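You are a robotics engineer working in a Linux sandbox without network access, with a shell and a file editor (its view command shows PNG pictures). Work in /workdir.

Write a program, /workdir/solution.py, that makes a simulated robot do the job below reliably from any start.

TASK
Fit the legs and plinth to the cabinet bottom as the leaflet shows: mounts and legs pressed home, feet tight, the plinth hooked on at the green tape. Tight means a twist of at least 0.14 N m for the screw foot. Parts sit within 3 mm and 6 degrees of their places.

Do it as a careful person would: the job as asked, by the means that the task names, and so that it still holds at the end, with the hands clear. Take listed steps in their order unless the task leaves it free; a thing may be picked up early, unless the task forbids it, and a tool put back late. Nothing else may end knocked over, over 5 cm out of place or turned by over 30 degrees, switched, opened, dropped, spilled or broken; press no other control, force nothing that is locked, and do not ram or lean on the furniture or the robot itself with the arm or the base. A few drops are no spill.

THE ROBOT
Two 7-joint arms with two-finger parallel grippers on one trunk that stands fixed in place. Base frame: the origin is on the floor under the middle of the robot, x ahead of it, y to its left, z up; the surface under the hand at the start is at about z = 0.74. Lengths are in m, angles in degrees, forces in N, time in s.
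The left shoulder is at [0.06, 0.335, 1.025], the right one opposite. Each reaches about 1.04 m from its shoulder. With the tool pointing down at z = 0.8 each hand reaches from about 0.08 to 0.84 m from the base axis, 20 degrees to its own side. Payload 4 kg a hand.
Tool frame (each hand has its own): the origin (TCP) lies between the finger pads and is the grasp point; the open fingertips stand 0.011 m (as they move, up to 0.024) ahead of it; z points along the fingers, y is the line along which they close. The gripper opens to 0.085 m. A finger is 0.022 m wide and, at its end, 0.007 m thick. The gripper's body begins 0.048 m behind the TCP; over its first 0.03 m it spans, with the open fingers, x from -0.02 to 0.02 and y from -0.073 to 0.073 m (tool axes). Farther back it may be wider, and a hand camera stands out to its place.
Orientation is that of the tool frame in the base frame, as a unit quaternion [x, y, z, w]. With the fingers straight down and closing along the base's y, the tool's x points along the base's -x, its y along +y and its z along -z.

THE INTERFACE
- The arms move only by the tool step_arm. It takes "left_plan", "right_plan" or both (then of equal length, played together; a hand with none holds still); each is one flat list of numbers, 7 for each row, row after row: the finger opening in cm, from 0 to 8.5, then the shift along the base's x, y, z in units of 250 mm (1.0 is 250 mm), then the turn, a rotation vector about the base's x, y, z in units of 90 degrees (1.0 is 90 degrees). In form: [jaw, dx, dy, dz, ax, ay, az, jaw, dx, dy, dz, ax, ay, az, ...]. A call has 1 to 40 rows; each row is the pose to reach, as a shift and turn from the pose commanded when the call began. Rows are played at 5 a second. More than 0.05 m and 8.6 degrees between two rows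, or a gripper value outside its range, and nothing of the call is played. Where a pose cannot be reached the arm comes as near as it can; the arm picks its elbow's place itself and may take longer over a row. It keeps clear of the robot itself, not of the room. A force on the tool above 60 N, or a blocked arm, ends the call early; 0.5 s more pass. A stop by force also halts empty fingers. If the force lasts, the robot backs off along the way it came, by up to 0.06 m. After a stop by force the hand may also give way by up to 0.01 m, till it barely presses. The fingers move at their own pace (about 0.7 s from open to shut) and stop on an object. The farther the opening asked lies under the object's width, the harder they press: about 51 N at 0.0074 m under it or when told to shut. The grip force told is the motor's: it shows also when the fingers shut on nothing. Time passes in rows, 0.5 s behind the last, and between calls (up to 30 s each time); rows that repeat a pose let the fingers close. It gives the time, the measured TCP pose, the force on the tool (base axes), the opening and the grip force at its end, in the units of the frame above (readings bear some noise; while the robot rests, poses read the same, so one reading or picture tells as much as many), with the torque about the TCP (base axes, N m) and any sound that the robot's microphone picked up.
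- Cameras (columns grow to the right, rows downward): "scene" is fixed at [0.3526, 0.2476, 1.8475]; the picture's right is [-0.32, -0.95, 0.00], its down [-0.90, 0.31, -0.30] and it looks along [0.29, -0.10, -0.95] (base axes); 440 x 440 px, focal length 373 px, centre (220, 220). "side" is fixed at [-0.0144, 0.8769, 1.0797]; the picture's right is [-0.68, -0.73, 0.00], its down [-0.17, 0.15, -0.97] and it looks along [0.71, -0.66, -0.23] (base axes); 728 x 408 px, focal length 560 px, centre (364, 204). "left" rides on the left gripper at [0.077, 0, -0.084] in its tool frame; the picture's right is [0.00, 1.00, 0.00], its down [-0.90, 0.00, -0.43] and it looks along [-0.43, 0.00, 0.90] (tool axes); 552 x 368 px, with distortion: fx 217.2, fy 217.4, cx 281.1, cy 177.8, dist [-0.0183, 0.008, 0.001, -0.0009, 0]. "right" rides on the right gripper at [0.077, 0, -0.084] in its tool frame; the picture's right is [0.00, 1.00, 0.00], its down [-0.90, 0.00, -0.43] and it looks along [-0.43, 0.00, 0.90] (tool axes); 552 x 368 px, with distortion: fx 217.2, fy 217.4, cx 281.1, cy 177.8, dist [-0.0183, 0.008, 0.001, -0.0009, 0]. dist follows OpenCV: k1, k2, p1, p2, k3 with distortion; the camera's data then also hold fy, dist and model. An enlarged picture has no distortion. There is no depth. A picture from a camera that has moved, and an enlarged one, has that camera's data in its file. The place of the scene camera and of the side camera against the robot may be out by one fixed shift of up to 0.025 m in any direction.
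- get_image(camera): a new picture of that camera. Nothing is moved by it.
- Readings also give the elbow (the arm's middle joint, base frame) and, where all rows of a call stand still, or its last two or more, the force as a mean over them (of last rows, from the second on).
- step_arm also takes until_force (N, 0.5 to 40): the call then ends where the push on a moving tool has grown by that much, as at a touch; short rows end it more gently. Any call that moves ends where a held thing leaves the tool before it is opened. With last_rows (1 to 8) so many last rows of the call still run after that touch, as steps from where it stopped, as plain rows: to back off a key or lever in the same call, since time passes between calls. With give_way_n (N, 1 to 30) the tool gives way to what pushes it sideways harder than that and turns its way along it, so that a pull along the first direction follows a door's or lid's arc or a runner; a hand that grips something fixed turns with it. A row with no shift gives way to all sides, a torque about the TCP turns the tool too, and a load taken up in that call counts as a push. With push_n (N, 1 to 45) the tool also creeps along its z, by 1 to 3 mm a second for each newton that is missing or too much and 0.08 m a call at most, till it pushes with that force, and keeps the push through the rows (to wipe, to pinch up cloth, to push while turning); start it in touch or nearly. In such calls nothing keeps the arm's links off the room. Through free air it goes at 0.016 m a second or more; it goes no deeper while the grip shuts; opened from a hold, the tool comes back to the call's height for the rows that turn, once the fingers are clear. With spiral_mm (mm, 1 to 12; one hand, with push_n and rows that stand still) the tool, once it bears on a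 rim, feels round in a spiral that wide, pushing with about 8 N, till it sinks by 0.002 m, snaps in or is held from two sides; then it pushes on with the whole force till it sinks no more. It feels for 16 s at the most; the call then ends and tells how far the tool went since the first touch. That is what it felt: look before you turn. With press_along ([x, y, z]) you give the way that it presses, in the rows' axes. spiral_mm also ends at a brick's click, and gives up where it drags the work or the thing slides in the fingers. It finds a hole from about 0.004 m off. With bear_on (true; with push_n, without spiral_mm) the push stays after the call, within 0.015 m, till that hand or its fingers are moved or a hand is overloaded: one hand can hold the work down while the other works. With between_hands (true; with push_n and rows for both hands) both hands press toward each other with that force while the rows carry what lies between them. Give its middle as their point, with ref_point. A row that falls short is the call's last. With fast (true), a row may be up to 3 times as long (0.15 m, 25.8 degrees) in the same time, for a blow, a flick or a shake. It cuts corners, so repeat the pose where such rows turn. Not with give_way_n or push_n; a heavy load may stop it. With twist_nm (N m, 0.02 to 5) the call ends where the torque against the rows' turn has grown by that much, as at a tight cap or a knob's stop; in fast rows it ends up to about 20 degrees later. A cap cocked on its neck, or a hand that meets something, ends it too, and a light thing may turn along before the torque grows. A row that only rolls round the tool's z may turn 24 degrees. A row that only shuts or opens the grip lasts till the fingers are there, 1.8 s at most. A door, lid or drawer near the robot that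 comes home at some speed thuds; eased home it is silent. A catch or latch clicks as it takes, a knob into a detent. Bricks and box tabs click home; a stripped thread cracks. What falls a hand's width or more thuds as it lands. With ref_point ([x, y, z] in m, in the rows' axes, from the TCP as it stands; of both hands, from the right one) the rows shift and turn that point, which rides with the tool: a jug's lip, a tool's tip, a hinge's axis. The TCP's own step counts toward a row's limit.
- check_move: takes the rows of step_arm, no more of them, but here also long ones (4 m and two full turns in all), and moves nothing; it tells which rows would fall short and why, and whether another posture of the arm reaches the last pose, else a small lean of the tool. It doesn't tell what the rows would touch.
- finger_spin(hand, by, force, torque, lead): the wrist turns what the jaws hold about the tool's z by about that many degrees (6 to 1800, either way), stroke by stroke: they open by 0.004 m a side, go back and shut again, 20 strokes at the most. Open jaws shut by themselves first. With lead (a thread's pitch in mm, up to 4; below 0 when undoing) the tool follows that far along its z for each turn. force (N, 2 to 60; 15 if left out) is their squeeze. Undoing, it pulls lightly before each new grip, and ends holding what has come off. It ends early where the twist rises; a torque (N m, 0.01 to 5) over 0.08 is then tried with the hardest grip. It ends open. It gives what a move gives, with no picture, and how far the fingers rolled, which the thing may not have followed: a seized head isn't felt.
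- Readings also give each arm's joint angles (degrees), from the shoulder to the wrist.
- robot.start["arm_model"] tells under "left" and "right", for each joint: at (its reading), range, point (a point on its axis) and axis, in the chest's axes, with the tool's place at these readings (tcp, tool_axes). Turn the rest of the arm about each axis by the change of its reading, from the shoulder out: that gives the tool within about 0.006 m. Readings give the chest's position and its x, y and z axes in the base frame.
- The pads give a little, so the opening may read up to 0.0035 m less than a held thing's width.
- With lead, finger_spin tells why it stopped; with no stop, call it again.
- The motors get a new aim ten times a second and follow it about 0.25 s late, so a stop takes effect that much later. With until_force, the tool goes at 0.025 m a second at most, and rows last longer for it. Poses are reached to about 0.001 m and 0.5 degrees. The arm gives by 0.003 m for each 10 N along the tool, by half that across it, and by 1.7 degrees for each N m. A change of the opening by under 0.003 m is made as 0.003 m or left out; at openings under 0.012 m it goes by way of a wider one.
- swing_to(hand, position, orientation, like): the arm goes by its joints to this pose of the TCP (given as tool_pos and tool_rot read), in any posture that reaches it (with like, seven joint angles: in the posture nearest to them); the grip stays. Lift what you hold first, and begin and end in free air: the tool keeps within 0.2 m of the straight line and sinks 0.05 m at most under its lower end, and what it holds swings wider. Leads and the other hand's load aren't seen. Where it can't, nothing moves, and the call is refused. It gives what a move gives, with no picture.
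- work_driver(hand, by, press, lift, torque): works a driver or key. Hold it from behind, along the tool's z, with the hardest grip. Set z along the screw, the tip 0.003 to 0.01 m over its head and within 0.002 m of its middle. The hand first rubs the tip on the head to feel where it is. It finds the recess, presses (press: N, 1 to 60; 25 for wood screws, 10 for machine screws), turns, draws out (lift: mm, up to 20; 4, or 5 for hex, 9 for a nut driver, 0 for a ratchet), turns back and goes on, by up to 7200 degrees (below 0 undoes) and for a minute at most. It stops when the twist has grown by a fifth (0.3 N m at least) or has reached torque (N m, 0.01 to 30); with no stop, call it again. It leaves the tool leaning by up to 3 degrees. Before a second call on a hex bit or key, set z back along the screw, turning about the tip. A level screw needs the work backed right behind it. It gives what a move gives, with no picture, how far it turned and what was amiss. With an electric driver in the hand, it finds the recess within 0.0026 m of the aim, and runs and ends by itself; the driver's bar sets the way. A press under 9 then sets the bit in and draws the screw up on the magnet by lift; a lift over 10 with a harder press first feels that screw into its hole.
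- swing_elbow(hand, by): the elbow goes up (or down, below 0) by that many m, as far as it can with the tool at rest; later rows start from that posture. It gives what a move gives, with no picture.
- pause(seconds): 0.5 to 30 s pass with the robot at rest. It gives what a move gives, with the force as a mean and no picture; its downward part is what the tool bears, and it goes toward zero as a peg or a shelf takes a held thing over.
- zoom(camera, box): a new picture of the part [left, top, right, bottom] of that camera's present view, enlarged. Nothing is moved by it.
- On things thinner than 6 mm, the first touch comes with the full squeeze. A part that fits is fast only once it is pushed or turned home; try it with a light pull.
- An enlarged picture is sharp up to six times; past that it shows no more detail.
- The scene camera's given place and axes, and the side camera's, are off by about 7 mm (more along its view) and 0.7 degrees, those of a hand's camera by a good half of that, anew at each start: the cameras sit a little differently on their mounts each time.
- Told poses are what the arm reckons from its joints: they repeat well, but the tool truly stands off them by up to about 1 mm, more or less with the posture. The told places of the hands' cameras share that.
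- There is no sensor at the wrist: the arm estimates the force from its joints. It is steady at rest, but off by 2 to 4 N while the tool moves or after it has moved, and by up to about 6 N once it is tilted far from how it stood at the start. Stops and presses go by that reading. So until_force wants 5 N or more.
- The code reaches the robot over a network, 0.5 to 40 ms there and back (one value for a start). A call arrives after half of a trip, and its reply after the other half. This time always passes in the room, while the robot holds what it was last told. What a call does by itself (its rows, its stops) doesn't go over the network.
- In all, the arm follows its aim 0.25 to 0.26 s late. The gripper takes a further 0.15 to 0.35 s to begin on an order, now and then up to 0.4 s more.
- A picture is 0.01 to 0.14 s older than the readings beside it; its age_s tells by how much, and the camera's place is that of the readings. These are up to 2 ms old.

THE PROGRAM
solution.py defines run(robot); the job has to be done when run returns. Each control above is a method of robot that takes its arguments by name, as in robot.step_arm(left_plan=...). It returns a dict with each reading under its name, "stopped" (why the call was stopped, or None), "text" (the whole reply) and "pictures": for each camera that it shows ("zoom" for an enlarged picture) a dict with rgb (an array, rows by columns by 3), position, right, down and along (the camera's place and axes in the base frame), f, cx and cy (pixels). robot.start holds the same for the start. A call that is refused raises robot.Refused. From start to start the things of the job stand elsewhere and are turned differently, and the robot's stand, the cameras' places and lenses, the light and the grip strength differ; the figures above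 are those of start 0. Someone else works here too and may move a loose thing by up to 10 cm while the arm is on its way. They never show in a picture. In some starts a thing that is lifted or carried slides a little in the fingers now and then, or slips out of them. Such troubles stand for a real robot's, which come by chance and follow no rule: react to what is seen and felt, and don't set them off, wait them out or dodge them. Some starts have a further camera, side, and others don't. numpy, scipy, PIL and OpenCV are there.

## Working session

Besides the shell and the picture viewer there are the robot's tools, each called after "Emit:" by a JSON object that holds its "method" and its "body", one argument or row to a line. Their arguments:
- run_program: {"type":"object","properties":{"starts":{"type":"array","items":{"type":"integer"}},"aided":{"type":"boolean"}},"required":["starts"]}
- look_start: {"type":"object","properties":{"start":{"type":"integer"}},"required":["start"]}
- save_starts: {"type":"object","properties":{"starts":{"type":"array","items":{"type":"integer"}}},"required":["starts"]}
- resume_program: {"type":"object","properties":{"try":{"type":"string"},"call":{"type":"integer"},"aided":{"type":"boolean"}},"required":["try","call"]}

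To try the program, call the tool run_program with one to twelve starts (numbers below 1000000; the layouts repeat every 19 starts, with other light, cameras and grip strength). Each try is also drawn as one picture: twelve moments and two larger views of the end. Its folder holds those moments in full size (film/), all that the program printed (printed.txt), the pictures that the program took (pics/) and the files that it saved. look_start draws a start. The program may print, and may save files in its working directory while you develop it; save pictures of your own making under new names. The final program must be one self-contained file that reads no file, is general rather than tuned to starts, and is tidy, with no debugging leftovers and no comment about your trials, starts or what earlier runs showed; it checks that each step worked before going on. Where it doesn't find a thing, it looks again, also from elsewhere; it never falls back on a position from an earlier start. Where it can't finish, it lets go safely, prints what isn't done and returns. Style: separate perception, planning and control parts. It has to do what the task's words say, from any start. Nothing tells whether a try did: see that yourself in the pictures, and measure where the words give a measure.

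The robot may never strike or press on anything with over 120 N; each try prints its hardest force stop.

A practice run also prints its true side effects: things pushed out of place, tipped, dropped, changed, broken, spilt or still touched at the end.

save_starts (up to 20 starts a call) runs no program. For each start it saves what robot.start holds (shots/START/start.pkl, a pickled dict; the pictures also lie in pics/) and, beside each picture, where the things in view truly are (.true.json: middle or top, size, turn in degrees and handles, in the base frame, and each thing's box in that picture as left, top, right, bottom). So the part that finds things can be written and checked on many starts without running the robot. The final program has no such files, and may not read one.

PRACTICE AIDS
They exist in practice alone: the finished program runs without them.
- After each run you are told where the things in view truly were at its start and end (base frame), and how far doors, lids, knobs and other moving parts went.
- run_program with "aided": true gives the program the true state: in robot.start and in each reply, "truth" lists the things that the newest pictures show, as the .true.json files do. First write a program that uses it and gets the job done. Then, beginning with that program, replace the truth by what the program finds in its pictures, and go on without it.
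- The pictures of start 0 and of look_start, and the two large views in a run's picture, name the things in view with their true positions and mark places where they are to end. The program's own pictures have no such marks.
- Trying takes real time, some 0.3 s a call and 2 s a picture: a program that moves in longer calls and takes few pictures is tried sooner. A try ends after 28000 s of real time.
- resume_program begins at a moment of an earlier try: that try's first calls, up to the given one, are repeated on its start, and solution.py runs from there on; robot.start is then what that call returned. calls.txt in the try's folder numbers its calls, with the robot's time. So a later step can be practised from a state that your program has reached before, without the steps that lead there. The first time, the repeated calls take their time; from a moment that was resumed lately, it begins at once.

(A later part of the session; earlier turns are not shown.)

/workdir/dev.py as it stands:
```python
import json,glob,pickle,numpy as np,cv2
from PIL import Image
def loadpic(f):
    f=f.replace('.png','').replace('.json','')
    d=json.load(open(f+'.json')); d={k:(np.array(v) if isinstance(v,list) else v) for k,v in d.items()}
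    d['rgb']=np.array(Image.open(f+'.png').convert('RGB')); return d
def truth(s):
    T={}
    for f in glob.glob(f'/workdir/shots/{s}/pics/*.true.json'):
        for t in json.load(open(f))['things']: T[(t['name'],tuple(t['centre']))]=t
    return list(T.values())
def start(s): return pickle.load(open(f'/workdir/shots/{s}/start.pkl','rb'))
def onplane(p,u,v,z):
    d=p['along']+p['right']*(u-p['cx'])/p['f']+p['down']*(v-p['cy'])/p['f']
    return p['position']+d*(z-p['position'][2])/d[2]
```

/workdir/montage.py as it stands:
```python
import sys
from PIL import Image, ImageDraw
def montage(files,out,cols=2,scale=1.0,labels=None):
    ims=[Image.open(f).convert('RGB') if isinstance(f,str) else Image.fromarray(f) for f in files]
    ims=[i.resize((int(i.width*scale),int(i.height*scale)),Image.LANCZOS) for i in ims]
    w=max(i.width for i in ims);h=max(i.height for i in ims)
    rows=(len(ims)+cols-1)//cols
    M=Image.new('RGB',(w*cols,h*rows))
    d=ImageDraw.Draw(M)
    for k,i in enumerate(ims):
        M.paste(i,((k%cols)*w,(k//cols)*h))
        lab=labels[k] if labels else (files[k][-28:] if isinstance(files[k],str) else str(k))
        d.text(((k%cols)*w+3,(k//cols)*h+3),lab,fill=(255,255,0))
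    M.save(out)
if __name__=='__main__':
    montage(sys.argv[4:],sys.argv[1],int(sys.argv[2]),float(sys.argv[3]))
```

View /workdir/view/a.png

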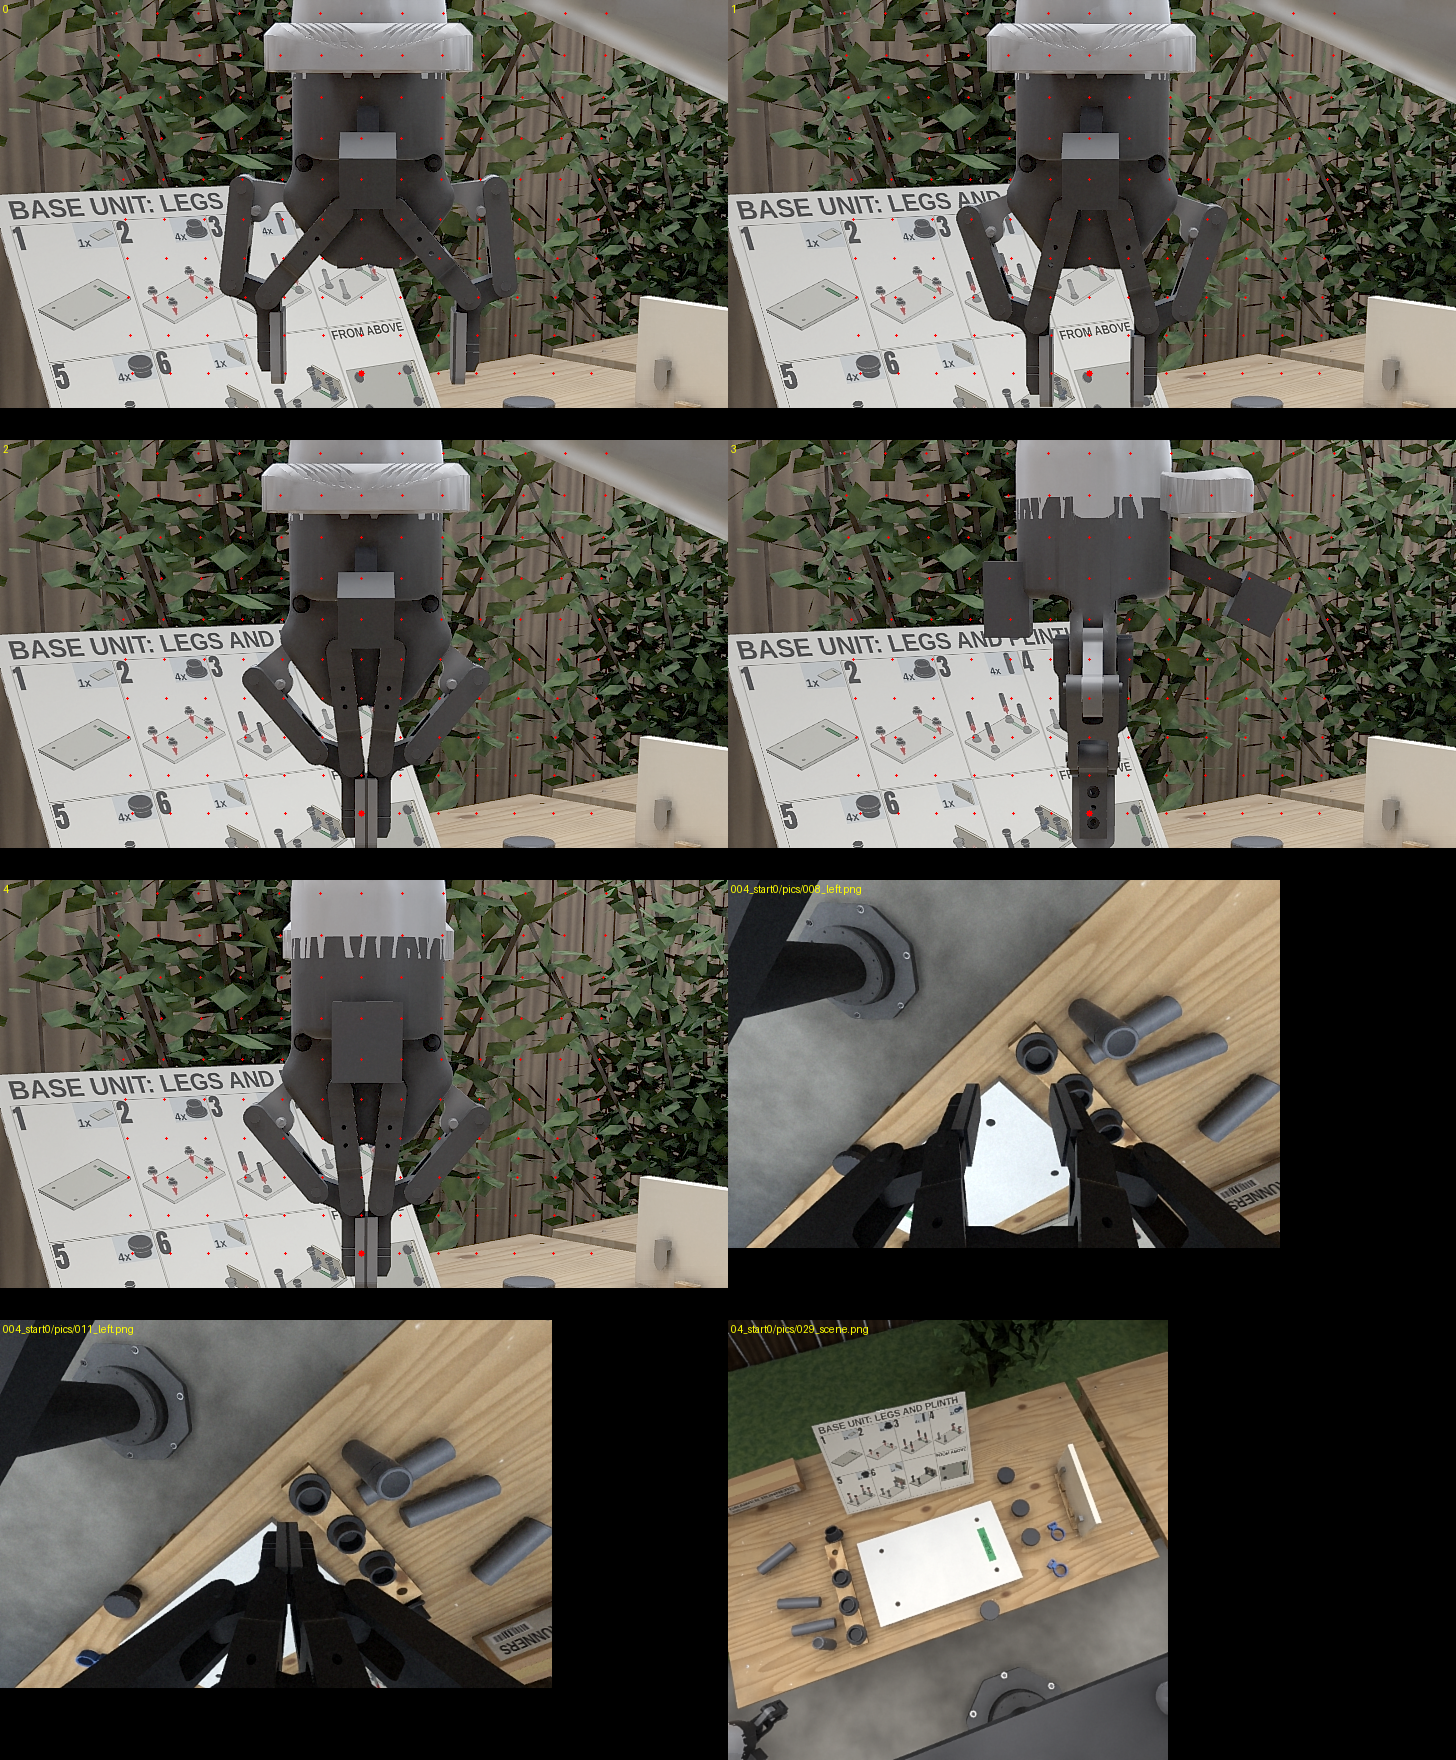

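```bash
cd /workdir; mkdir -p src exp
cat > build.py <<'EOF'
import sys,glob
parts=[open(f).read().strip('\n') for f in sorted(glob.glob('/workdir/src/*.py'))]
text='\n\n\n'.join(parts)+'\n'
open('/workdir/lib.py','w').write(text)
for f in sys.argv[1:]: text+='\n\n'+open(f).read()
open('/workdir/solution.py','w').write(text)
compile(text,'solution.py','exec'); print(len(text.splitlines()),'lines')
EOF
cat > src/00_head.py <<'EOF'
"""Fit mounts, legs, clips, feet and the plinth to the cabinet bottom, in the leaflet's order.

Layout of this file:
    geometry     poses (4 x 4 matrices, base frame) and the shapes of parts and gripper
    perception   pictures -> camera calibration, panel, poses of loose and held parts
    planning     reach, clearance, choice of grasps, regrasps and paths
    control      one hand's moves, presses and turns
    job          the leaflet's steps, each checked before the next

Lengths are in metres, forces in newtons, angles in degrees unless a name says otherwise.
"""
import itertools
from dataclasses import dataclass, field

import cv2
import numpy as np
from scipy.optimize import least_squares
from scipy.spatial.transform import Rotation


class Trouble(Exception):
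    """A step did not work out; the job may look again and retry it."""
EOF
cat > src/10_geometry.py <<'EOF'
# ======================================================================================
# Geometry
# ======================================================================================

X, Y, UP = np.eye(3)


def unit(v):
    v = np.asarray(v, float)
    return v / np.maximum(np.linalg.norm(v, axis=-1, keepdims=True), 1e-12)


def turn(axis, degrees):
    """Rotation matrix about an axis; an array of angles gives a stack of them."""
    return Rotation.from_rotvec(np.radians(degrees)[..., None] * unit(axis)).as_matrix()


def frame(position=(0, 0, 0), rotation=np.eye(3)):
    position, rotation = np.asarray(position, float), np.asarray(rotation, float)
    pose = np.zeros(np.broadcast_shapes(position.shape[:-1], rotation.shape[:-2]) + (4, 4))
    pose[..., :3, :3], pose[..., :3, 3], pose[..., 3, 3] = rotation, position, 1
    return pose


def inverse(pose):
    back = np.swapaxes(pose[..., :3, :3], -1, -2)
    return frame(-(back @ pose[..., :3, 3:])[..., 0], back)


def apply(pose, points):
    """Points (n x 3) carried by a pose, or by each pose of a stack."""
    points = np.asarray(points, float)
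    if points.ndim == 1:
        return pose[..., :3, :3] @ points + pose[..., :3, 3]
    return points @ np.swapaxes(pose[..., :3, :3], -1, -2) + pose[..., None, :3, 3]


def shifted(pose, shift):
    return frame(pose[..., :3, 3] + shift, pose[..., :3, :3])


def turned(pose, rotation, centre):
    """The pose turned about a point of the base frame."""
    return frame(centre - rotation @ centre, rotation) @ pose


def nudge(vector):
    """Pose from a shift and a rotation vector in radians."""
    return frame(vector[:3], Rotation.from_rotvec(vector[3:]).as_matrix())


def rotation_vector(rotation):
    return Rotation.from_matrix(rotation).as_rotvec(degrees=True)


def angle_between(a, b):
    return np.degrees(np.arccos(np.clip(np.sum(unit(a) * unit(b), axis=-1), -1, 1)))


def alignment(a, b):
    """The least rotation that takes direction a to direction b."""
    return Rotation.align_vectors([b], [a])[0].as_matrix()


def heading(direction):
    return np.degrees(np.arctan2(direction[..., 1], direction[..., 0]))


def wrapped(degrees):
    return (degrees + 180) % 360 - 180


def blend(start, end, fractions):
    """Poses on the straight way from one pose to another."""
    fractions = np.asarray(fractions, float)[:, None]
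    spin = rotation_vector(end[:3, :3] @ start[:3, :3].T)
    rotations = Rotation.from_rotvec(fractions * spin, degrees=True).as_matrix() @ start[:3, :3]
    return frame(start[:3, 3] + fractions * (end[:3, 3] - start[:3, 3]), rotations)


def circle(radius, z, count=48):
    angles = np.linspace(0, 2 * np.pi, count, endpoint=False)
    return np.column_stack([radius * np.cos(angles), radius * np.sin(angles), np.full(count, z)])
EOF
cat > src/40_kinematics.py <<'EOF'
# ======================================================================================
# Planning
# ======================================================================================

class ArmModel:
    """Kinematics of one arm: where its joints put the tool, and which poses it reaches well."""

    SWIVELS = np.array([-45, -20, 0, 20, 45])

    def __init__(self, model, chest):
        points = apply(chest, np.array(model["point"]))
        axes = unit(np.array(model["axis"]) @ chest[:3, :3].T)
        tool = chest @ frame(model["tcp"], Rotation.from_matrix(np.array(model["tool_axes"]).T).as_matrix())
        for joint in reversed(range(7)):
            undo = turned(np.eye(4), turn(axes[joint], -model["at"][joint]), points[joint])
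            points[joint + 1:] = apply(undo, points[joint + 1:])
            axes[joint + 1:] = axes[joint + 1:] @ undo[:3, :3].T
            tool = undo @ tool
        self.points, self.axes, self.tool = points, axes, tool
        self.limits = np.array(model["range"])
        self.signs = np.sign([axis[1 if joint % 2 else 2] for joint, axis in enumerate(axes)])
        self.shoulder = np.array([points[0, 0], points[0, 1], points[1, 2]])
        self.upper, self.fore = points[3, 2] - points[1, 2], points[5, 2] - points[3, 2]
        self.hand = tool[2, 3] - points[5, 2]
        self.outward = np.sign(self.shoulder[1])

    def forward(self, joints):
        """Tool poses and the places of the seven joints, for a stack of joint angles."""
        pose, places = frame(np.zeros((len(joints), 3))), []
        for joint in range(7):
            places.append(apply(pose, self.points[joint]))
            pose = pose @ turned(np.eye(4), turn(self.axes[joint], joints[:, joint]), self.points[joint])
        return pose @ self.tool, np.stack(places, axis=1)

    def postures(self, poses):
        """Approximate joint angles (poses x options x 7) and how strained each option is."""
        wrist = poses[:, :3, 3] - self.hand * poses[:, :3, 2] - self.shoulder
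        span = np.linalg.norm(wrist, axis=1)
        length = np.clip(span, 0.2, self.upper + self.fore - 1e-4)
        along = unit(wrist)
        above = unit(UP - along * along[:, 2:])
        foot = (self.upper ** 2 - self.fore ** 2 + length ** 2) / (2 * length)
        rise = np.sqrt(np.maximum(self.upper ** 2 - foot ** 2, 0))
        options, strains = [], []
        for swivel in self.SWIVELS:
            side = np.cos(np.radians(swivel)) * above + np.sin(np.radians(swivel)) * np.cross(above, along)
            elbow = along * foot[:, None] + side * rise[:, None]
            q1, q2 = heading(elbow), angle_between(elbow, UP)
            base = turn(UP, q1) @ turn(Y, q2)
            forearm = np.einsum("nji,nj->ni", base, along * length[:, None] - elbow)
            q3, q4 = heading(forearm), angle_between(forearm, UP)
            base = base @ turn(UP, q3) @ turn(Y, q4)
            rest = np.swapaxes(base, 1, 2) @ poses[:, :3, :3] @ self.tool[:3, :3].T
            q5, q6 = heading(rest[:, :, 2]), angle_between(rest[:, :, 2], UP)
            q7 = np.degrees(np.arctan2(rest[:, 2, 1], -rest[:, 2, 0]))
            for wrist_angles in ((q5, q6, q7), (q5 + 180, -q6, q7 + 180)):
                joints = wrapped(np.column_stack([q1, q2, q3, q4, *wrist_angles]) * self.signs)
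                options.append(joints)
                strains.append(self._strain(joints, span) + 0.3 * ((swivel * self.outward - 10) / 45) ** 2)
        return np.stack(options, axis=1), np.stack(strains, axis=1)

    def _strain(self, joints, span):
        room = np.minimum(joints - self.limits[:, 0], self.limits[:, 1] - joints)
        room[:, 3] = self.limits[3, 1] - joints[:, 3]
        slack = self.upper + self.fore - span
        strain = np.sum(np.maximum(1 - room / [30, 20, 30, 12, 70, 15, 45], 0) ** 2, axis=1)
        strain += 1.5 * np.maximum(1 - slack / 0.05, 0) ** 2 + 0.3 * np.maximum(1 - abs(joints[:, 5]) / 20, 0)
        strain += 0.3 * (joints[:, 4] / 120) ** 2
        return np.where((room.min(axis=1) > 4) & (slack > 0.004), strain, np.inf)

    def strain(self, poses):
        """The least strain with which each pose is reached; infinite where it is not."""
        return self.postures(poses)[1].min(axis=1)

    def refine(self, joints, pose):
        """Joint angles near the given ones that put the tool exactly at the pose."""
        joints = joints.copy()
        for _ in range(6):
            tools = self.forward(joints + np.vstack([np.zeros(7), 0.1 * np.eye(7)]))[0]
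            spin = np.radians(rotation_vector(tools[:, :3, :3] @ pose[:3, :3].T))
            errors = np.column_stack([tools[:, :3, 3] - pose[:3, 3], 0.3 * spin])
            jacobian = (errors[1:] - errors[0]).T / 0.1
            joints -= jacobian.T @ np.linalg.solve(jacobian @ jacobian.T + 2e-8 * np.eye(6), errors[0])
        return np.clip(joints, self.limits[:, 0], self.limits[:, 1])

    def ranked_postures(self, pose, now):
        """Joint angles for one pose, the easiest to take from the present ones first."""
        options, strains = self.postures(pose[None])
        cost = strains[0] + abs(options[0] - now).max(axis=1) / 250
        return [self.refine(options[0, i], pose) for i in np.argsort(cost)[:4] if np.isfinite(cost[i])]
EOF
python3 build.py; python3 - <<'EOF'
from lib import *
from dev import *
import time
np.set_printoptions(precision=4,suppress=True,linewidth=200)
for s in (0,5):
  d=start(s); chest=frame(d['chest position'],np.array(d['chest axes']).T)
  for h in ('left','right'):
    m=ArmModel(d['arm_model'][h],chest)
    print(m.signs,m.shoulder,m.upper,m.fore,m.hand, m.tool[:3].ravel())
    q=np.array([[-27.8, 56.7, -41.6, 52.9, 36.5, 60.6, 174.5],[25.0, 27.7, 26.3, 128.7, 22.0, -20.8, -30.1]]) if h=='left' else np.array([[-11.1, 50.1, -51.3, 87.7, 42.3, 63.1, 129.9]])
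    T=m.forward(q)[0]; print(T[:,:3,3])
    for t,qq in zip(T,q):
        r=m.ranked_postures(t,qq); print(r[0],abs(m.forward(np.array(r))[0]-t).max())
t=time.time(); m.strain(np.repeat(T,3000,0)); print(time.time()-t)
EOF
```

```text
199 lines
[-1.  1.  1.  1.  1.  1.  1.] [0.0601 0.3301 1.0247] 0.4208299408073273 0.31429621303332755 0.30949999254315763 [-1.      0.0002  0.0001  0.0602 -0.0002 -1.     -0.0001  0.3286  0.0001 -0.0001  1.      2.0693]
[[0.7801 0.4703 0.9191]
 [0.6002 0.2989 0.8993]]
[-30.6223  59.6766 -52.3548  52.699   47.1588  63.9243 170.177 ] 2.070565940925917e-14
[  4.9531  26.3778  -0.1837 128.0185 -10.3383 -19.5854   6.19  ] 6.705747068735946e-14
[ 1.  1. -1.  1. -1.  1. -1.] [ 0.0601 -0.3299  1.0247] 0.42074698569810054 0.31436715592731046 0.3094999915808505 [-1.     -0.0002  0.0001  0.0599  0.0002 -1.      0.0001 -0.3285  0.0001  0.0001  1.      2.0693]
[[ 0.5499 -0.1805  0.8502]]
[ -0.4763  42.7451 -29.4533  88.1637  24.0258  55.4936 143.6572] 8.881784197001252e-16
[-1.  1.  1.  1.  1.  1.  1.] [0.0599 0.3297 1.0249] 0.420750050885093 0.3143794875466599 0.3095001432881648 [-1.      0.     -0.0001  0.0599 -0.     -1.      0.0001  0.3284 -0.0001  0.0001  1.      2.0695]
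[[0.7799 0.4699 0.9194]
 [0.6002 0.2985 0.8996]]
[-30.624   59.6788 -52.3595  52.7003  47.1654  63.9233 170.1756] 2.042810365310288e-14
[  4.9544  26.3777  -0.1733 128.0117 -10.3018 -19.5776   6.1613] 6.661338147750939e-14
[ 1.  1. -1.  1. -1.  1. -1.] [ 0.0599 -0.3303  1.0249] 0.42070811472646663 0.3143564620971815 0.3095001136436788 [-1.      0.0001  0.      0.0596 -0.0001 -1.     -0.0001 -0.329   0.     -0.0001  1.      2.0695]
[[ 0.5498 -0.1808  0.8505]]
[ -0.4778  42.7457 -29.4504  88.1642  24.0276  55.4927 143.6584] 1.3322676295501878e-15
0.03316092491149902
```

```bash
cd /workdir; cat > src/20_camera.py <<'EOF'
# ======================================================================================
# Perception
# ======================================================================================

CAMERA_IN_TOOL = frame([0.077, 0, -0.084], turn(Y, -25.5) @ turn(UP, 90))


def camera_pose(picture):
    axes = np.column_stack([picture["right"], picture["down"], picture["along"]])
    return frame(picture["position"], Rotation.from_matrix(axes).as_matrix())


class View:
    """One undistorted picture together with the pose of the camera that took it."""

    def __init__(self, picture, correction=np.eye(4)):
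        self.rgb = np.asarray(picture["rgb"])
        self.height, self.width = self.rgb.shape[:2]
        self.told = camera_pose(picture)
        self.pose = self.told @ correction
        self.focal = float(picture["f"])
        self.centre = np.array([picture["cx"], picture["cy"]]) - 0.5

    @property
    def eye(self):
        return self.pose[:3, 3]

    def project(self, points):
        local = (np.asarray(points) - self.eye) @ self.pose[:3, :3]
        return self.centre + self.focal * local[..., :2] / np.maximum(local[..., 2:], 1e-3)

    def on_level(self, pixels, z):
        """Where the rays through the pixels meet the level plane at height z."""
        flat = (np.asarray(pixels, float) - self.centre) / self.focal
        rays = np.concatenate([flat, np.ones_like(flat[..., :1])], axis=-1) @ self.pose[:3, :3].T
        return self.eye + rays * (z - self.eye[2]) / np.minimum(rays[..., 2:], -1e-3)

    def pixels_per_metre(self, point):
        return self.focal / max((point - self.eye) @ self.pose[:3, 2], 1e-3)

    def contains(self, pixels, border=0):
        return np.all((pixels >= border) & (pixels <= np.array([self.width, self.height]) - 1 - border), axis=-1)

    def sample(self, image, pixels):
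        flat = pixels.reshape(-1, pixels.shape[-2], 2).astype(np.float32)
        values = cv2.remap(image, flat[..., 0], flat[..., 1], cv2.INTER_LINEAR, borderMode=cv2.BORDER_REPLICATE)
        return values.reshape(pixels.shape[:-1] + image.shape[2:])


def hole_pixels(view, z):
    """Middles of the dark round spots of a hole's size that lie in a white surface at height z."""
    image = cv2.GaussianBlur(view.rgb.astype(np.float32), (0, 0), 0.6)
    blue = image[..., 2]
    nearest = view.focal / max(view.eye[2] - z, 0.05)
    window = np.ones((int(2 * HOLE_RADIUS * nearest * 1.6) | 1,) * 2, np.uint8)
    ground = cv2.morphologyEx(blue, cv2.MORPH_CLOSE, window)
    count, labels, stats, _ = cv2.connectedComponentsWithStats((blue < 0.68 * ground).astype(np.uint8))
    found = []
    for label in np.nonzero(stats[:, 4] >= 10)[0]:
        left, top, wide, high, area = stats[label]
        if label == 0 or area < 0.55 * wide * high or max(wide, high) > len(window):
            continue
        middle = view.on_level([left + (wide - 1) / 2, top + (high - 1) / 2], z)
        rim = view.project(middle + circle(HOLE_RADIUS, 0))
        ring = view.project(middle + circle(2 * HOLE_RADIUS, 0))
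        if not (view.contains(ring).all() and 0.6 < area / cv2.contourArea(rim.astype(np.float32)) < 1.5):
            continue
        around = view.sample(image, ring)
        white = np.median(around, axis=0)
        if white[2] < 0.68 * white[0] or white[2] < 90 or around[:, 2].min() < 0.75 * white[2]:
            continue
        rows, columns = np.nonzero(cv2.dilate((labels == label).astype(np.uint8), np.ones((5, 5), np.uint8)))
        weights = np.clip((0.85 - blue[rows, columns] / white[2]) / 0.3, 0, 1)
        found.append(np.average(np.column_stack([columns, rows]), axis=0, weights=weights))
    return np.array(found).reshape(-1, 2)


def tape_share(view, panel):
    """How much of the strip between the two front holes of a panel at this pose is green."""
    strip = np.array([[x, HOLES[0][1], 0] for x in np.linspace(-0.045, 0.045, 19)])
    offsets = np.array([[0, y, 0] for y in np.linspace(-0.02, 0.02, 9)])
    pixels = view.project(apply(panel, (strip[:, None] + offsets).reshape(-1, 3)))
    red, green, blue = view.sample(view.rgb, pixels).astype(float).T
    return np.mean((green > 1.25 * red) & (green > 1.1 * blue))


def find_panel(view, z):
    """Pose of the panel's top, with the green tape on its -y side; None if it is not seen."""
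    spots = view.on_level(hole_pixels(view, z), z)
    best, best_score = None, 2.99
    for (a, b), (i, j) in itertools.product(itertools.combinations(spots, 2), itertools.permutations(range(4), 2)):
        pattern = HOLES[j] - HOLES[i]
        if abs(np.linalg.norm(b - a) / np.linalg.norm(pattern) - 1) > 0.05:
            continue
        rotation = turn(UP, heading(b - a) - heading(pattern))
        panel = frame((a + b) / 2 - rotation @ (HOLES[i] + HOLES[j]) / 2, rotation)
        misses = np.linalg.norm(apply(panel, HOLES)[:, None] - spots, axis=2).min(axis=1)
        score = np.sum((misses < 0.012) * (1 - misses)) + tape_share(view, panel)
        if score > best_score and np.sum(misses < 0.012) >= 3:
            best, best_score = panel, score
    return best


def match_holes(view, panel, reach):
    """(hole number, pixel) for the holes seen within reach of where the panel's pose puts them."""
    pixels = hole_pixels(view, panel[2, 3])
    if not len(pixels):
        return []
    misses = np.linalg.norm(apply(panel, HOLES)[:, None] - view.on_level(pixels, panel[2, 3]), axis=2)
    return [(hole, pixels[row.argmin()]) for hole, row in enumerate(misses) if row.min() < reach]


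def calibrate(views, panel, camera_spread, panel_spread):
    """Correct a camera's pose on its mount, and the panel's pose, so that all seen holes agree.

    The spreads are how far each may be off: (shift, turn in degrees).
    """
    sightings = [(view, hole, pixel) for view in views for hole, pixel in match_holes(view, panel, 0.06)]
    if len(sightings) < 3:
        raise Trouble("the panel's holes are not seen")
    spread = np.array([camera_spread[0]] * 3 + [np.radians(camera_spread[1])] * 3
                      + [panel_spread[0]] * 3 + [np.radians(panel_spread[1])])

    def poses(x):
        return nudge(x[:6]), panel @ nudge([*x[6:9], 0, 0, x[9]])

    def misses(scaled):
        correction, moved = poses(scaled * spread)
        errors = []
        for view, hole, pixel in sightings:
            local = apply(inverse(view.told @ correction) @ moved, HOLES[hole])
            errors.append(local[:2] - local[2] * (pixel - view.centre) / view.focal)
        return np.concatenate([np.ravel(errors) / 0.0005, scaled])

    solution = least_squares(misses, np.zeros(10), loss="soft_l1", f_scale=2.0)
    return poses(solution.x * spread)
EOF
cat > src/15_parts.py <<'EOF'
HOLES = np.array([[-0.085, -0.155, 0], [0.085, -0.155, 0], [-0.085, 0.155, 0], [0.085, 0.155, 0]])
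HOLE_RADIUS = 0.0077
EOF
cat > src/60_control.py <<'EOF'
# ======================================================================================
# Control
# ======================================================================================

class Hand:
    """One arm with its gripper and camera."""

    def __init__(self, robot, name, readings):
        self.robot, self.name, self.readings = robot, name, readings
        chest = frame(readings["chest position"], np.array(readings["chest axes"]).T)
        self.arm = ArmModel(robot.start["arm_model"][name], chest)
        self.aim = self.pose
        self.jaw = min(self.width, 0.085)

    def _read(self, key):
        return np.array(self.readings[f"{self.name}_{key}"], float)

    @property
    def pose(self):
        return frame(self._read("tool_pos"), Rotation.from_quat(self._read("tool_rot")).as_matrix())

    @property
    def joints(self):
        return self._read("joint angles")

    @property
    def width(self):
        return float(self._read("width"))

    def _call(self, tool, **arguments):
        try:
            reply = getattr(self.robot, tool)(**arguments)
        except self.robot.Refused as refusal:
            raise Trouble(f"{tool} was refused: {refusal}") from None
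        self.readings.update(reply)
        return reply

    def swing(self, pose, joints):
        reply = self._call("swing_to", hand=self.name, position=pose[:3, 3].tolist(), like=joints.tolist(),
                           orientation=Rotation.from_matrix(pose[:3, :3]).as_quat().tolist())
        self.aim = self.pose if reply["stopped"] else pose
        return reply

    def play(self, poses, jaw=None, **options):
        """Play one row for each pose."""
        self.jaw = self.jaw if jaw is None else jaw
        shifts = (poses[:, :3, 3] - self.aim[:3, 3]) / 0.25
        spins = rotation_vector(poses[:, :3, :3] @ self.aim[:3, :3].T) / 90
        rows = np.column_stack([np.full(len(poses), 100 * self.jaw), shifts, spins])
        reply = self._call("step_arm", **{f"{self.name}_plan": rows.ravel().tolist()}, **options)
        self.aim = self.pose if reply["stopped"] else poses[-1]
        return reply

    def line(self, pose, step=0.03, **options):
        distance = np.linalg.norm(pose[:3, 3] - self.aim[:3, 3])
        angle = np.linalg.norm(rotation_vector(pose[:3, :3] @ self.aim[:3, :3].T))
        count = int(np.clip(np.ceil(max(distance / step, angle / 7)), 1, 40))
        return self.play(blend(self.aim, pose, np.arange(1, count + 1) / count), **options)
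EOF
cat > exp/survey.py <<'EOF'
import pickle, time
def run(robot):
    rd=dict(robot.start); H={h:Hand(robot,h,rd) for h in('left','right')}
    out={'cal':{'left':[],'right':[]},'scene':[],'close':[],'truth':robot.start['truth']}
    def z(cam,box): return robot.zoom(camera=cam,box=[float(b) for b in box])['pictures']['zoom']
    def go(h,T):
        qs=H[h].arm.ranked_postures(T,H[h].joints)
        if not qs: print('unreachable',h,T[:3,3]); return False
        try: H[h].swing(T,qs[0]); return True
        except Trouble as e: print(e); return False
    DOWN=turn(Y,180)
    def park(h):
        s=1 if h=='left' else -1
        return go(h,frame([0.25,0.68*s,1.08],turn(UP,180+s*50)@DOWN))
    park('right'); park('left')
    full=z('scene',[0,0,440,440]); out['scene'].append(full); print(full['f'],full['cx'])
    panel=find_panel(View(full),0.758)
    print('panel',None if panel is None else panel[:3,3])
    pt=[t for t in out['truth'] if 'panel' in t['name']][0]
    panel=frame([*pt['centre'][:2],0.758],turn(UP,pt['yaw']+90))
    v=View(full)
    for y in (-0.42,0,0.42):
        c=v.project(panel[:3,3]+[0.02,y,0]); s=v.pixels_per_metre(panel[:3,3])*0.33
        c=np.clip(c,s,440-s); out['scene'].append(z('scene',[c[0]-s,c[1]-s,c[0]+s,c[1]+s]))
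    for h in('left','right'):
        hd=H[h]; tgt=apply(panel,[-0.05,0.06 if h=='left' else -0.12,0])
        az=heading(tgt-hd.arm.shoulder)
        for lean,yaw in ((40,180),(10,270),(10,180),(10,90),(20,0)):
            if h=='right': yaw=-yaw
            R=turn(UP,az)@turn(Y,-lean)@turn(UP,yaw)@DOWN
            Rc=R@CAMERA_IN_TOOL[:3,:3]
            eye=tgt-0.34*Rc@unit([0,-0.25,1])
            T=frame(eye,Rc)@inverse(CAMERA_IN_TOOL)
            T[2,3]=max(T[2,3],0.95)
            if go(h,T): out['cal'][h].append(z(h,[96,0,466,247]))
        for t in out['truth']:
            c=np.array(t['centre'])
            if 'panel' in t['name'] or (c[1]>panel[1,3])!=(h=='left'): continue
            if np.random.RandomState(int(1000*c[0]+len(out['close']))).rand()<0.35 and 'plinth' not in t['name']: continue
            az=heading(c-hd.arm.shoulder); dist=0.36 if 'board' in t['name'] else 0.29
            for lean in (12,25,35,45,55):
                R=turn(UP,az)@turn(Y,-lean)@turn(UP,180)@DOWN; Rc=R@CAMERA_IN_TOOL[:3,:3]
                T=frame(c-dist*Rc@unit([0,-0.2,1]),Rc)@inverse(CAMERA_IN_TOOL)
                T[2,3]=max(T[2,3],0.93)
                if hd.arm.strain(T[None])[0]<1: break
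            if go(h,T):
                k=View(dict(robot.start['pictures'][h])); k.pose=hd.pose@CAMERA_IN_TOOL
                p=k.project(c); s=k.pixels_per_metre(c)*(0.18 if 'board' in t['name'] else 0.085)
                s=min(s,184); p=np.clip(p,[1.5*s,s],[552-1.5*s,368-s])
                out['close'].append((h,t,z(h,[p[0]-1.5*s,p[1]-s,p[0]+1.5*s,p[1]+s])))
        park(h)
    pickle.dump(out,open('survey.pkl','wb'))
    print('done',rd['clock'])
EOF
python3 build.py exp/survey.py
```

```text
456 lines
```

Emit:
{"method": "run_program", "body": {
  "starts": [1,2,3],
  "aided": true
}}

```text
start 1: the program ran to its end; ended at 107 s after 52 calls; force stops 0; side effects: none; picture: runs/005_start1/film.png
truly, at the start (base frame, m): cabinet bottom panel middle [0.667, 0.307, 0.749], turned -94.0 degrees; plinth clip middle [0.873, 0.005, 0.747], turned -112.0 degrees; plinth clip middle [0.502, 0.008, 0.747], turned -148.0 degrees; plinth board middle [0.694, -0.117, 0.808], turned -90.0 degrees; leg mount middle [0.51, 0.59, 0.764], turned -90.0 degrees; cabinet leg middle [0.519, 0.804, 0.756], turned 95.0 degrees; screw foot middle [0.501, -0.084, 0.756], turned -15.0 degrees; leg mount middle [0.596, 0.59, 0.764], turned -90.0 degrees; cabinet leg middle [0.622, 0.677, 0.756], turned -57.0 degrees; screw foot middle [0.592, -0.043, 0.756], turned 76.0 degrees; leg mount middle [0.682, 0.59, 0.764], turned -90.0 degrees; cabinet leg middle [0.619, 0.785, 0.756], turned 113.0 degrees; screw foot middle [0.694, 0.009, 0.756], turned -95.0 degrees; leg mount middle [0.9, 0.671, 0.76], turned -125.0 degrees; cabinet leg middle [0.741, 0.699, 0.756], turned -158.0 degrees; screw foot middle [0.703, -0.214, 0.756], turned -100.0 degrees
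truly, at the end (base frame, m): cabinet bottom panel middle [0.667, 0.307, 0.749], turned -94.0 degrees; plinth clip middle [0.873, 0.005, 0.747], turned -112.0 degrees; plinth clip middle [0.502, 0.008, 0.747], turned -148.0 degrees; plinth board middle [0.694, -0.117, 0.808], turned -90.0 degrees; leg mount middle [0.51, 0.59, 0.764], turned -90.0 degrees; cabinet leg middle [0.519, 0.804, 0.756], turned 95.0 degrees; screw foot middle [0.501, -0.084, 0.756], turned -15.0 degrees; leg mount middle [0.596, 0.59, 0.764], turned -90.0 degrees; cabinet leg middle [0.622, 0.677, 0.756], turned -57.0 degrees; screw foot middle [0.592, -0.043, 0.756], turned 76.0 degrees; leg mount middle [0.682, 0.59, 0.764], turned -90.0 degrees; cabinet leg middle [0.619, 0.785, 0.756], turned 113.0 degrees; screw foot middle [0.694, 0.009, 0.756], turned -95.0 degrees; leg mount middle [0.9, 0.671, 0.76], turned -125.0 degrees; cabinet leg middle [0.741, 0.699, 0.756], turned -158.0 degrees; screw foot middle [0.703, -0.214, 0.756], turned -100.0 degrees
377.7 220.0
panel [0.65840317 0.30418652 0.758     ]
unreachable left [0.45432297 0.35835032 0.95      ]
done 106.7

start 2: the program ran to its end; ended at 100 s after 50 calls; force stops 0; side effects: none; picture: runs/005_start2/film.png
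truly, at the start (base frame, m): cabinet bottom panel middle [0.652, 0.27, 0.749], turned -92.0 degrees; plinth clip middle [0.505, -0.099, 0.747], turned -176.0 degrees; plinth clip middle [0.652, -0.087, 0.747], turned 5.0 degrees; plinth board middle [0.71, -0.225, 0.808], turned -91.0 degrees; leg mount middle [0.51, 0.54, 0.764], turned -90.0 degrees; cabinet leg middle [0.507, 0.625, 0.756], turned -171.0 degrees; screw foot middle [0.451, 0.027, 0.756], turned 21.0 degrees; leg mount middle [0.596, 0.54, 0.764], turned -90.0 degrees; cabinet leg middle [0.55, 0.721, 0.756], turned -23.0 degrees; screw foot middle [0.547, -0.018, 0.756], turned -123.0 degrees; leg mount middle [0.682, 0.54, 0.764], turned -90.0 degrees; cabinet leg middle [0.675, 0.63, 0.8], turned 174.0 degrees; screw foot middle [0.693, -0.007, 0.756], turned -95.0 degrees; leg mount middle [0.796, 0.586, 0.76], turned -80.0 degrees; cabinet leg middle [0.75, 0.687, 0.756], turned -14.0 degrees; screw foot middle [0.738, -0.153, 0.756], turned 2.0 degrees
truly, at the end (base frame, m): cabinet bottom panel middle [0.652, 0.27, 0.749], turned -92.0 degrees; plinth clip middle [0.505, -0.099, 0.747], turned -176.0 degrees; plinth clip middle [0.652, -0.087, 0.747], turned 5.0 degrees; plinth board middle [0.71, -0.225, 0.808], turned -91.0 degrees; leg mount middle [0.51, 0.54, 0.764], turned -90.0 degrees; cabinet leg middle [0.507, 0.625, 0.756], turned -171.0 degrees; screw foot middle [0.451, 0.027, 0.756], turned 21.0 degrees; leg mount middle [0.596, 0.54, 0.764], turned -90.0 degrees; cabinet leg middle [0.55, 0.721, 0.756], turned -23.0 degrees; screw foot middle [0.547, -0.018, 0.756], turned -123.0 degrees; leg mount middle [0.682, 0.54, 0.764], turned -90.0 degrees; cabinet leg middle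 [0.675, 0.63, 0.8], turned 174.0 degrees; screw foot middle [0.693, -0.007, 0.756], turned -95.0 degrees; leg mount middle [0.796, 0.586, 0.76], turned -80.0 degrees; cabinet leg middle [0.75, 0.687, 0.756], turned -14.0 degrees; screw foot middle [0.738, -0.153, 0.756], turned 2.0 degrees
361.3 220.0
panel [0.63736435 0.26780858 0.758     ]
unreachable left [0.43671101 0.33119039 0.95      ]
done 99.6

start 3: the program ran to its end; ended at 107 s after 50 calls; force stops 0; side effects: none; picture: runs/005_start3/film.png
truly, at the start (base frame, m): cabinet bottom panel middle [0.648, 0.162, 0.749], turned -86.0 degrees; plinth clip middle [0.487, -0.202, 0.747], turned -17.0 degrees; plinth clip middle [0.889, -0.134, 0.747], turned -155.0 degrees; plinth board middle [0.689, -0.284, 0.808], turned -88.0 degrees; leg mount middle [0.51, 0.44, 0.764], turned -90.0 degrees; cabinet leg middle [0.569, 0.532, 0.756], turned 21.0 degrees; screw foot middle [0.506, -0.12, 0.756], turned -85.0 degrees; leg mount middle [0.596, 0.44, 0.764], turned -90.0 degrees; cabinet leg middle [0.533, 0.633, 0.756], turned 33.0 degrees; screw foot middle [0.672, -0.185, 0.756], turned -83.0 degrees; leg mount middle [0.73, 0.485, 0.76], turned -17.0 degrees; cabinet leg middle [0.711, 0.589, 0.756], turned -109.0 degrees; screw foot middle [0.771, -0.147, 0.756], turned 18.0 degrees; leg mount middle [0.876, 0.47, 0.76], turned 177.0 degrees; cabinet leg middle [0.824, 0.633, 0.756], turned 78.0 degrees; screw foot middle [0.592, -0.384, 0.756], turned -176.0 degrees
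truly, at the end (base frame, m): cabinet bottom panel middle [0.648, 0.162, 0.749], turned -86.0 degrees; plinth clip middle [0.487, -0.202, 0.747], turned -17.0 degrees; plinth clip middle [0.889, -0.134, 0.747], turned -155.0 degrees; plinth board middle [0.689, -0.284, 0.808], turned -88.0 degrees; leg mount middle [0.51, 0.44, 0.764], turned -90.0 degrees; cabinet leg middle [0.569, 0.532, 0.756], turned 21.0 degrees; screw foot middle [0.506, -0.12, 0.756], turned -85.0 degrees; leg mount middle [0.596, 0.44, 0.764], turned -90.0 degrees; cabinet leg middle [0.533, 0.633, 0.756], turned 33.0 degrees; screw foot middle [0.672, -0.185, 0.756], turned -83.0 degrees; leg mount middle [0.73, 0.485, 0.76], turned -17.0 degrees; cabinet leg middle [0.711, 0.589, 0.756], turned -109.0 degrees; screw foot middle [0.771, -0.147, 0.756], turned 18.0 degrees; leg mount middle [0.876, 0.47, 0.76], turned 177.0 degrees; cabinet leg middle [0.824, 0.633, 0.756], turned 78.0 degrees; screw foot middle [0.592, -0.384, 0.756], turned -176.0 degrees
366.9 220.0
panel [0.66933814 0.18003775 0.758     ]
unreachable left [0.43007634 0.25267927 0.95      ]
done 107.2
```

```bash
cd /workdir; ls runs/*start[123]/ | head -30; cat runs/*start[123]/printed.txt
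```

```text
runs/005_start1/:
calls.txt
film
film.png
pics
printed.txt
solution.py
survey.pkl

runs/005_start2/:
calls.txt
film
film.png
pics
printed.txt
solution.py
survey.pkl

runs/005_start3/:
calls.txt
film
film.png
pics
printed.txt
solution.py
survey.pkl
377.7 220.0
panel [0.65840317 0.30418652 0.758     ]
unreachable left [0.45432297 0.35835032 0.95      ]
done 106.7
361.3 220.0
panel [0.63736435 0.26780858 0.758     ]
unreachable left [0.43671101 0.33119039 0.95      ]
done 99.6
366.9 220.0
panel [0.66933814 0.18003775 0.758     ]
unreachable left [0.43007634 0.25267927 0.95      ]
done 107.2
```

```bash
cd /workdir; cat > t_cal.py <<'EOF'
from lib import *
from dev import *
np.set_printoptions(precision=2,suppress=True,linewidth=200)
for f in sorted(glob.glob('runs/*/survey.pkl')):
    o=pickle.load(open(f,'rb'))
    p0=find_panel(View(o['scene'][0]),0.758)
    pt=[t for t in o['truth'] if 'panel' in t['name']][0]
    for h in o['cal']:
        V=[View(p) for p in o['cal'][h]]
        c,p=calibrate(V,p0,(0.004,0.5),(0.03,2))
        res=[]
        for v in V:
            v.pose=v.told@c
            res.append([ (k,np.round((v.on_level(px,p[2,3])-apply(p,HOLES[k]))[:2]*1e3,1).tolist()) for k,px in match_holes(v,p,0.02)])
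        print(f[5:16],h,c[:3,3]*1e3,rotation_vector(c[:3,:3]),'panel err',(p[:3,3]-[*pt['centre'][:2],.758])*1e3,round(heading(p[:3,0])-pt['yaw']-90,2),'n',[len(r) for r in res],'rms',np.sqrt(np.mean([np.square(e) for r in res for k,e in r])).round(2))
        if 'start1/' in f: 
            for r in res: print('    ',r)
EOF
python3 t_cal.py; python3 - <<'EOF'
import pickle
from montage import montage
o=pickle.load(open('/workdir/runs/005_start2/survey.pkl','rb'))
montage([p['rgb'] for p in o['scene']]+[p['rgb'] for p in o['cal']['left']+o['cal']['right']]+[c[2]['rgb'] for c in o['close']],'/workdir/view/a.png',5,0.62)
EOF
```

```text
005_start1/ left [-1.64 -1.   -0.38] [-0.01 -0.01  0.11] panel err [-1.41  0.18 -1.65] 0.24 n [4, 4, 2, 4] rms 0.07
     [(0, [0.1, 0.0]), (1, [0.1, 0.1]), (2, [0.0, 0.1]), (3, [-0.1, 0.0])]
     [(0, [-0.0, -0.1]), (1, [-0.1, -0.0]), (2, [0.0, 0.0]), (3, [-0.1, -0.1])]
     [(2, [0.1, 0.0]), (3, [0.1, -0.0])]
     [(0, [0.0, -0.1]), (1, [0.0, -0.0]), (2, [0.0, 0.0]), (3, [-0.1, -0.0])]
005_start1/ right [2.3  6.08 0.48] [-0.34  0.1  -0.15] panel err [-1.78  0.93 -1.19] 0.53 n [3, 3, 2, 2, 4] rms 0.19
     [(0, [-0.2, 0.2]), (1, [0.0, 0.1]), (2, [-0.3, -0.1])]
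     [(0, [0.1, -0.2]), (1, [-0.0, -0.1]), (3, [0.2, -0.3])]
     [(0, [0.3, -0.0]), (1, [0.1, -0.2])]
     [(0, [-0.1, -0.2]), (1, [-0.4, -0.1])]
     [(0, [0.0, 0.3]), (1, [0.3, 0.2]), (2, [0.0, 0.1]), (3, [-0.0, 0.2])]
005_start2/ left [-0.86 -1.73  3.54] [-0.03 -0.4  -0.03] panel err [-2.27 -0.43  0.11] -0.3 n [4, 4, 2, 4] rms 0.17
005_start2/ right [ 1.95 -3.02  1.43] [ 0.15 -0.27  0.43] panel err [-0.22 -2.23 -0.19] -0.68 n [3, 3, 2, 2, 4] rms 0.4
005_start3/ left [ 0.01 -2.45 -2.88] [-0.18  0.07  0.2 ] panel err [ 0.63 -0.94 -3.64] 0.49 n [4, 3, 2, 4] rms 0.25
005_start3/ right [ 0.52 -0.52 -2.83] [ 0.17  0.01 -0.04] panel err [-0.8   0.2  -0.82] 0.57 n [4, 3, 2, 2, 3] rms 0.19
```

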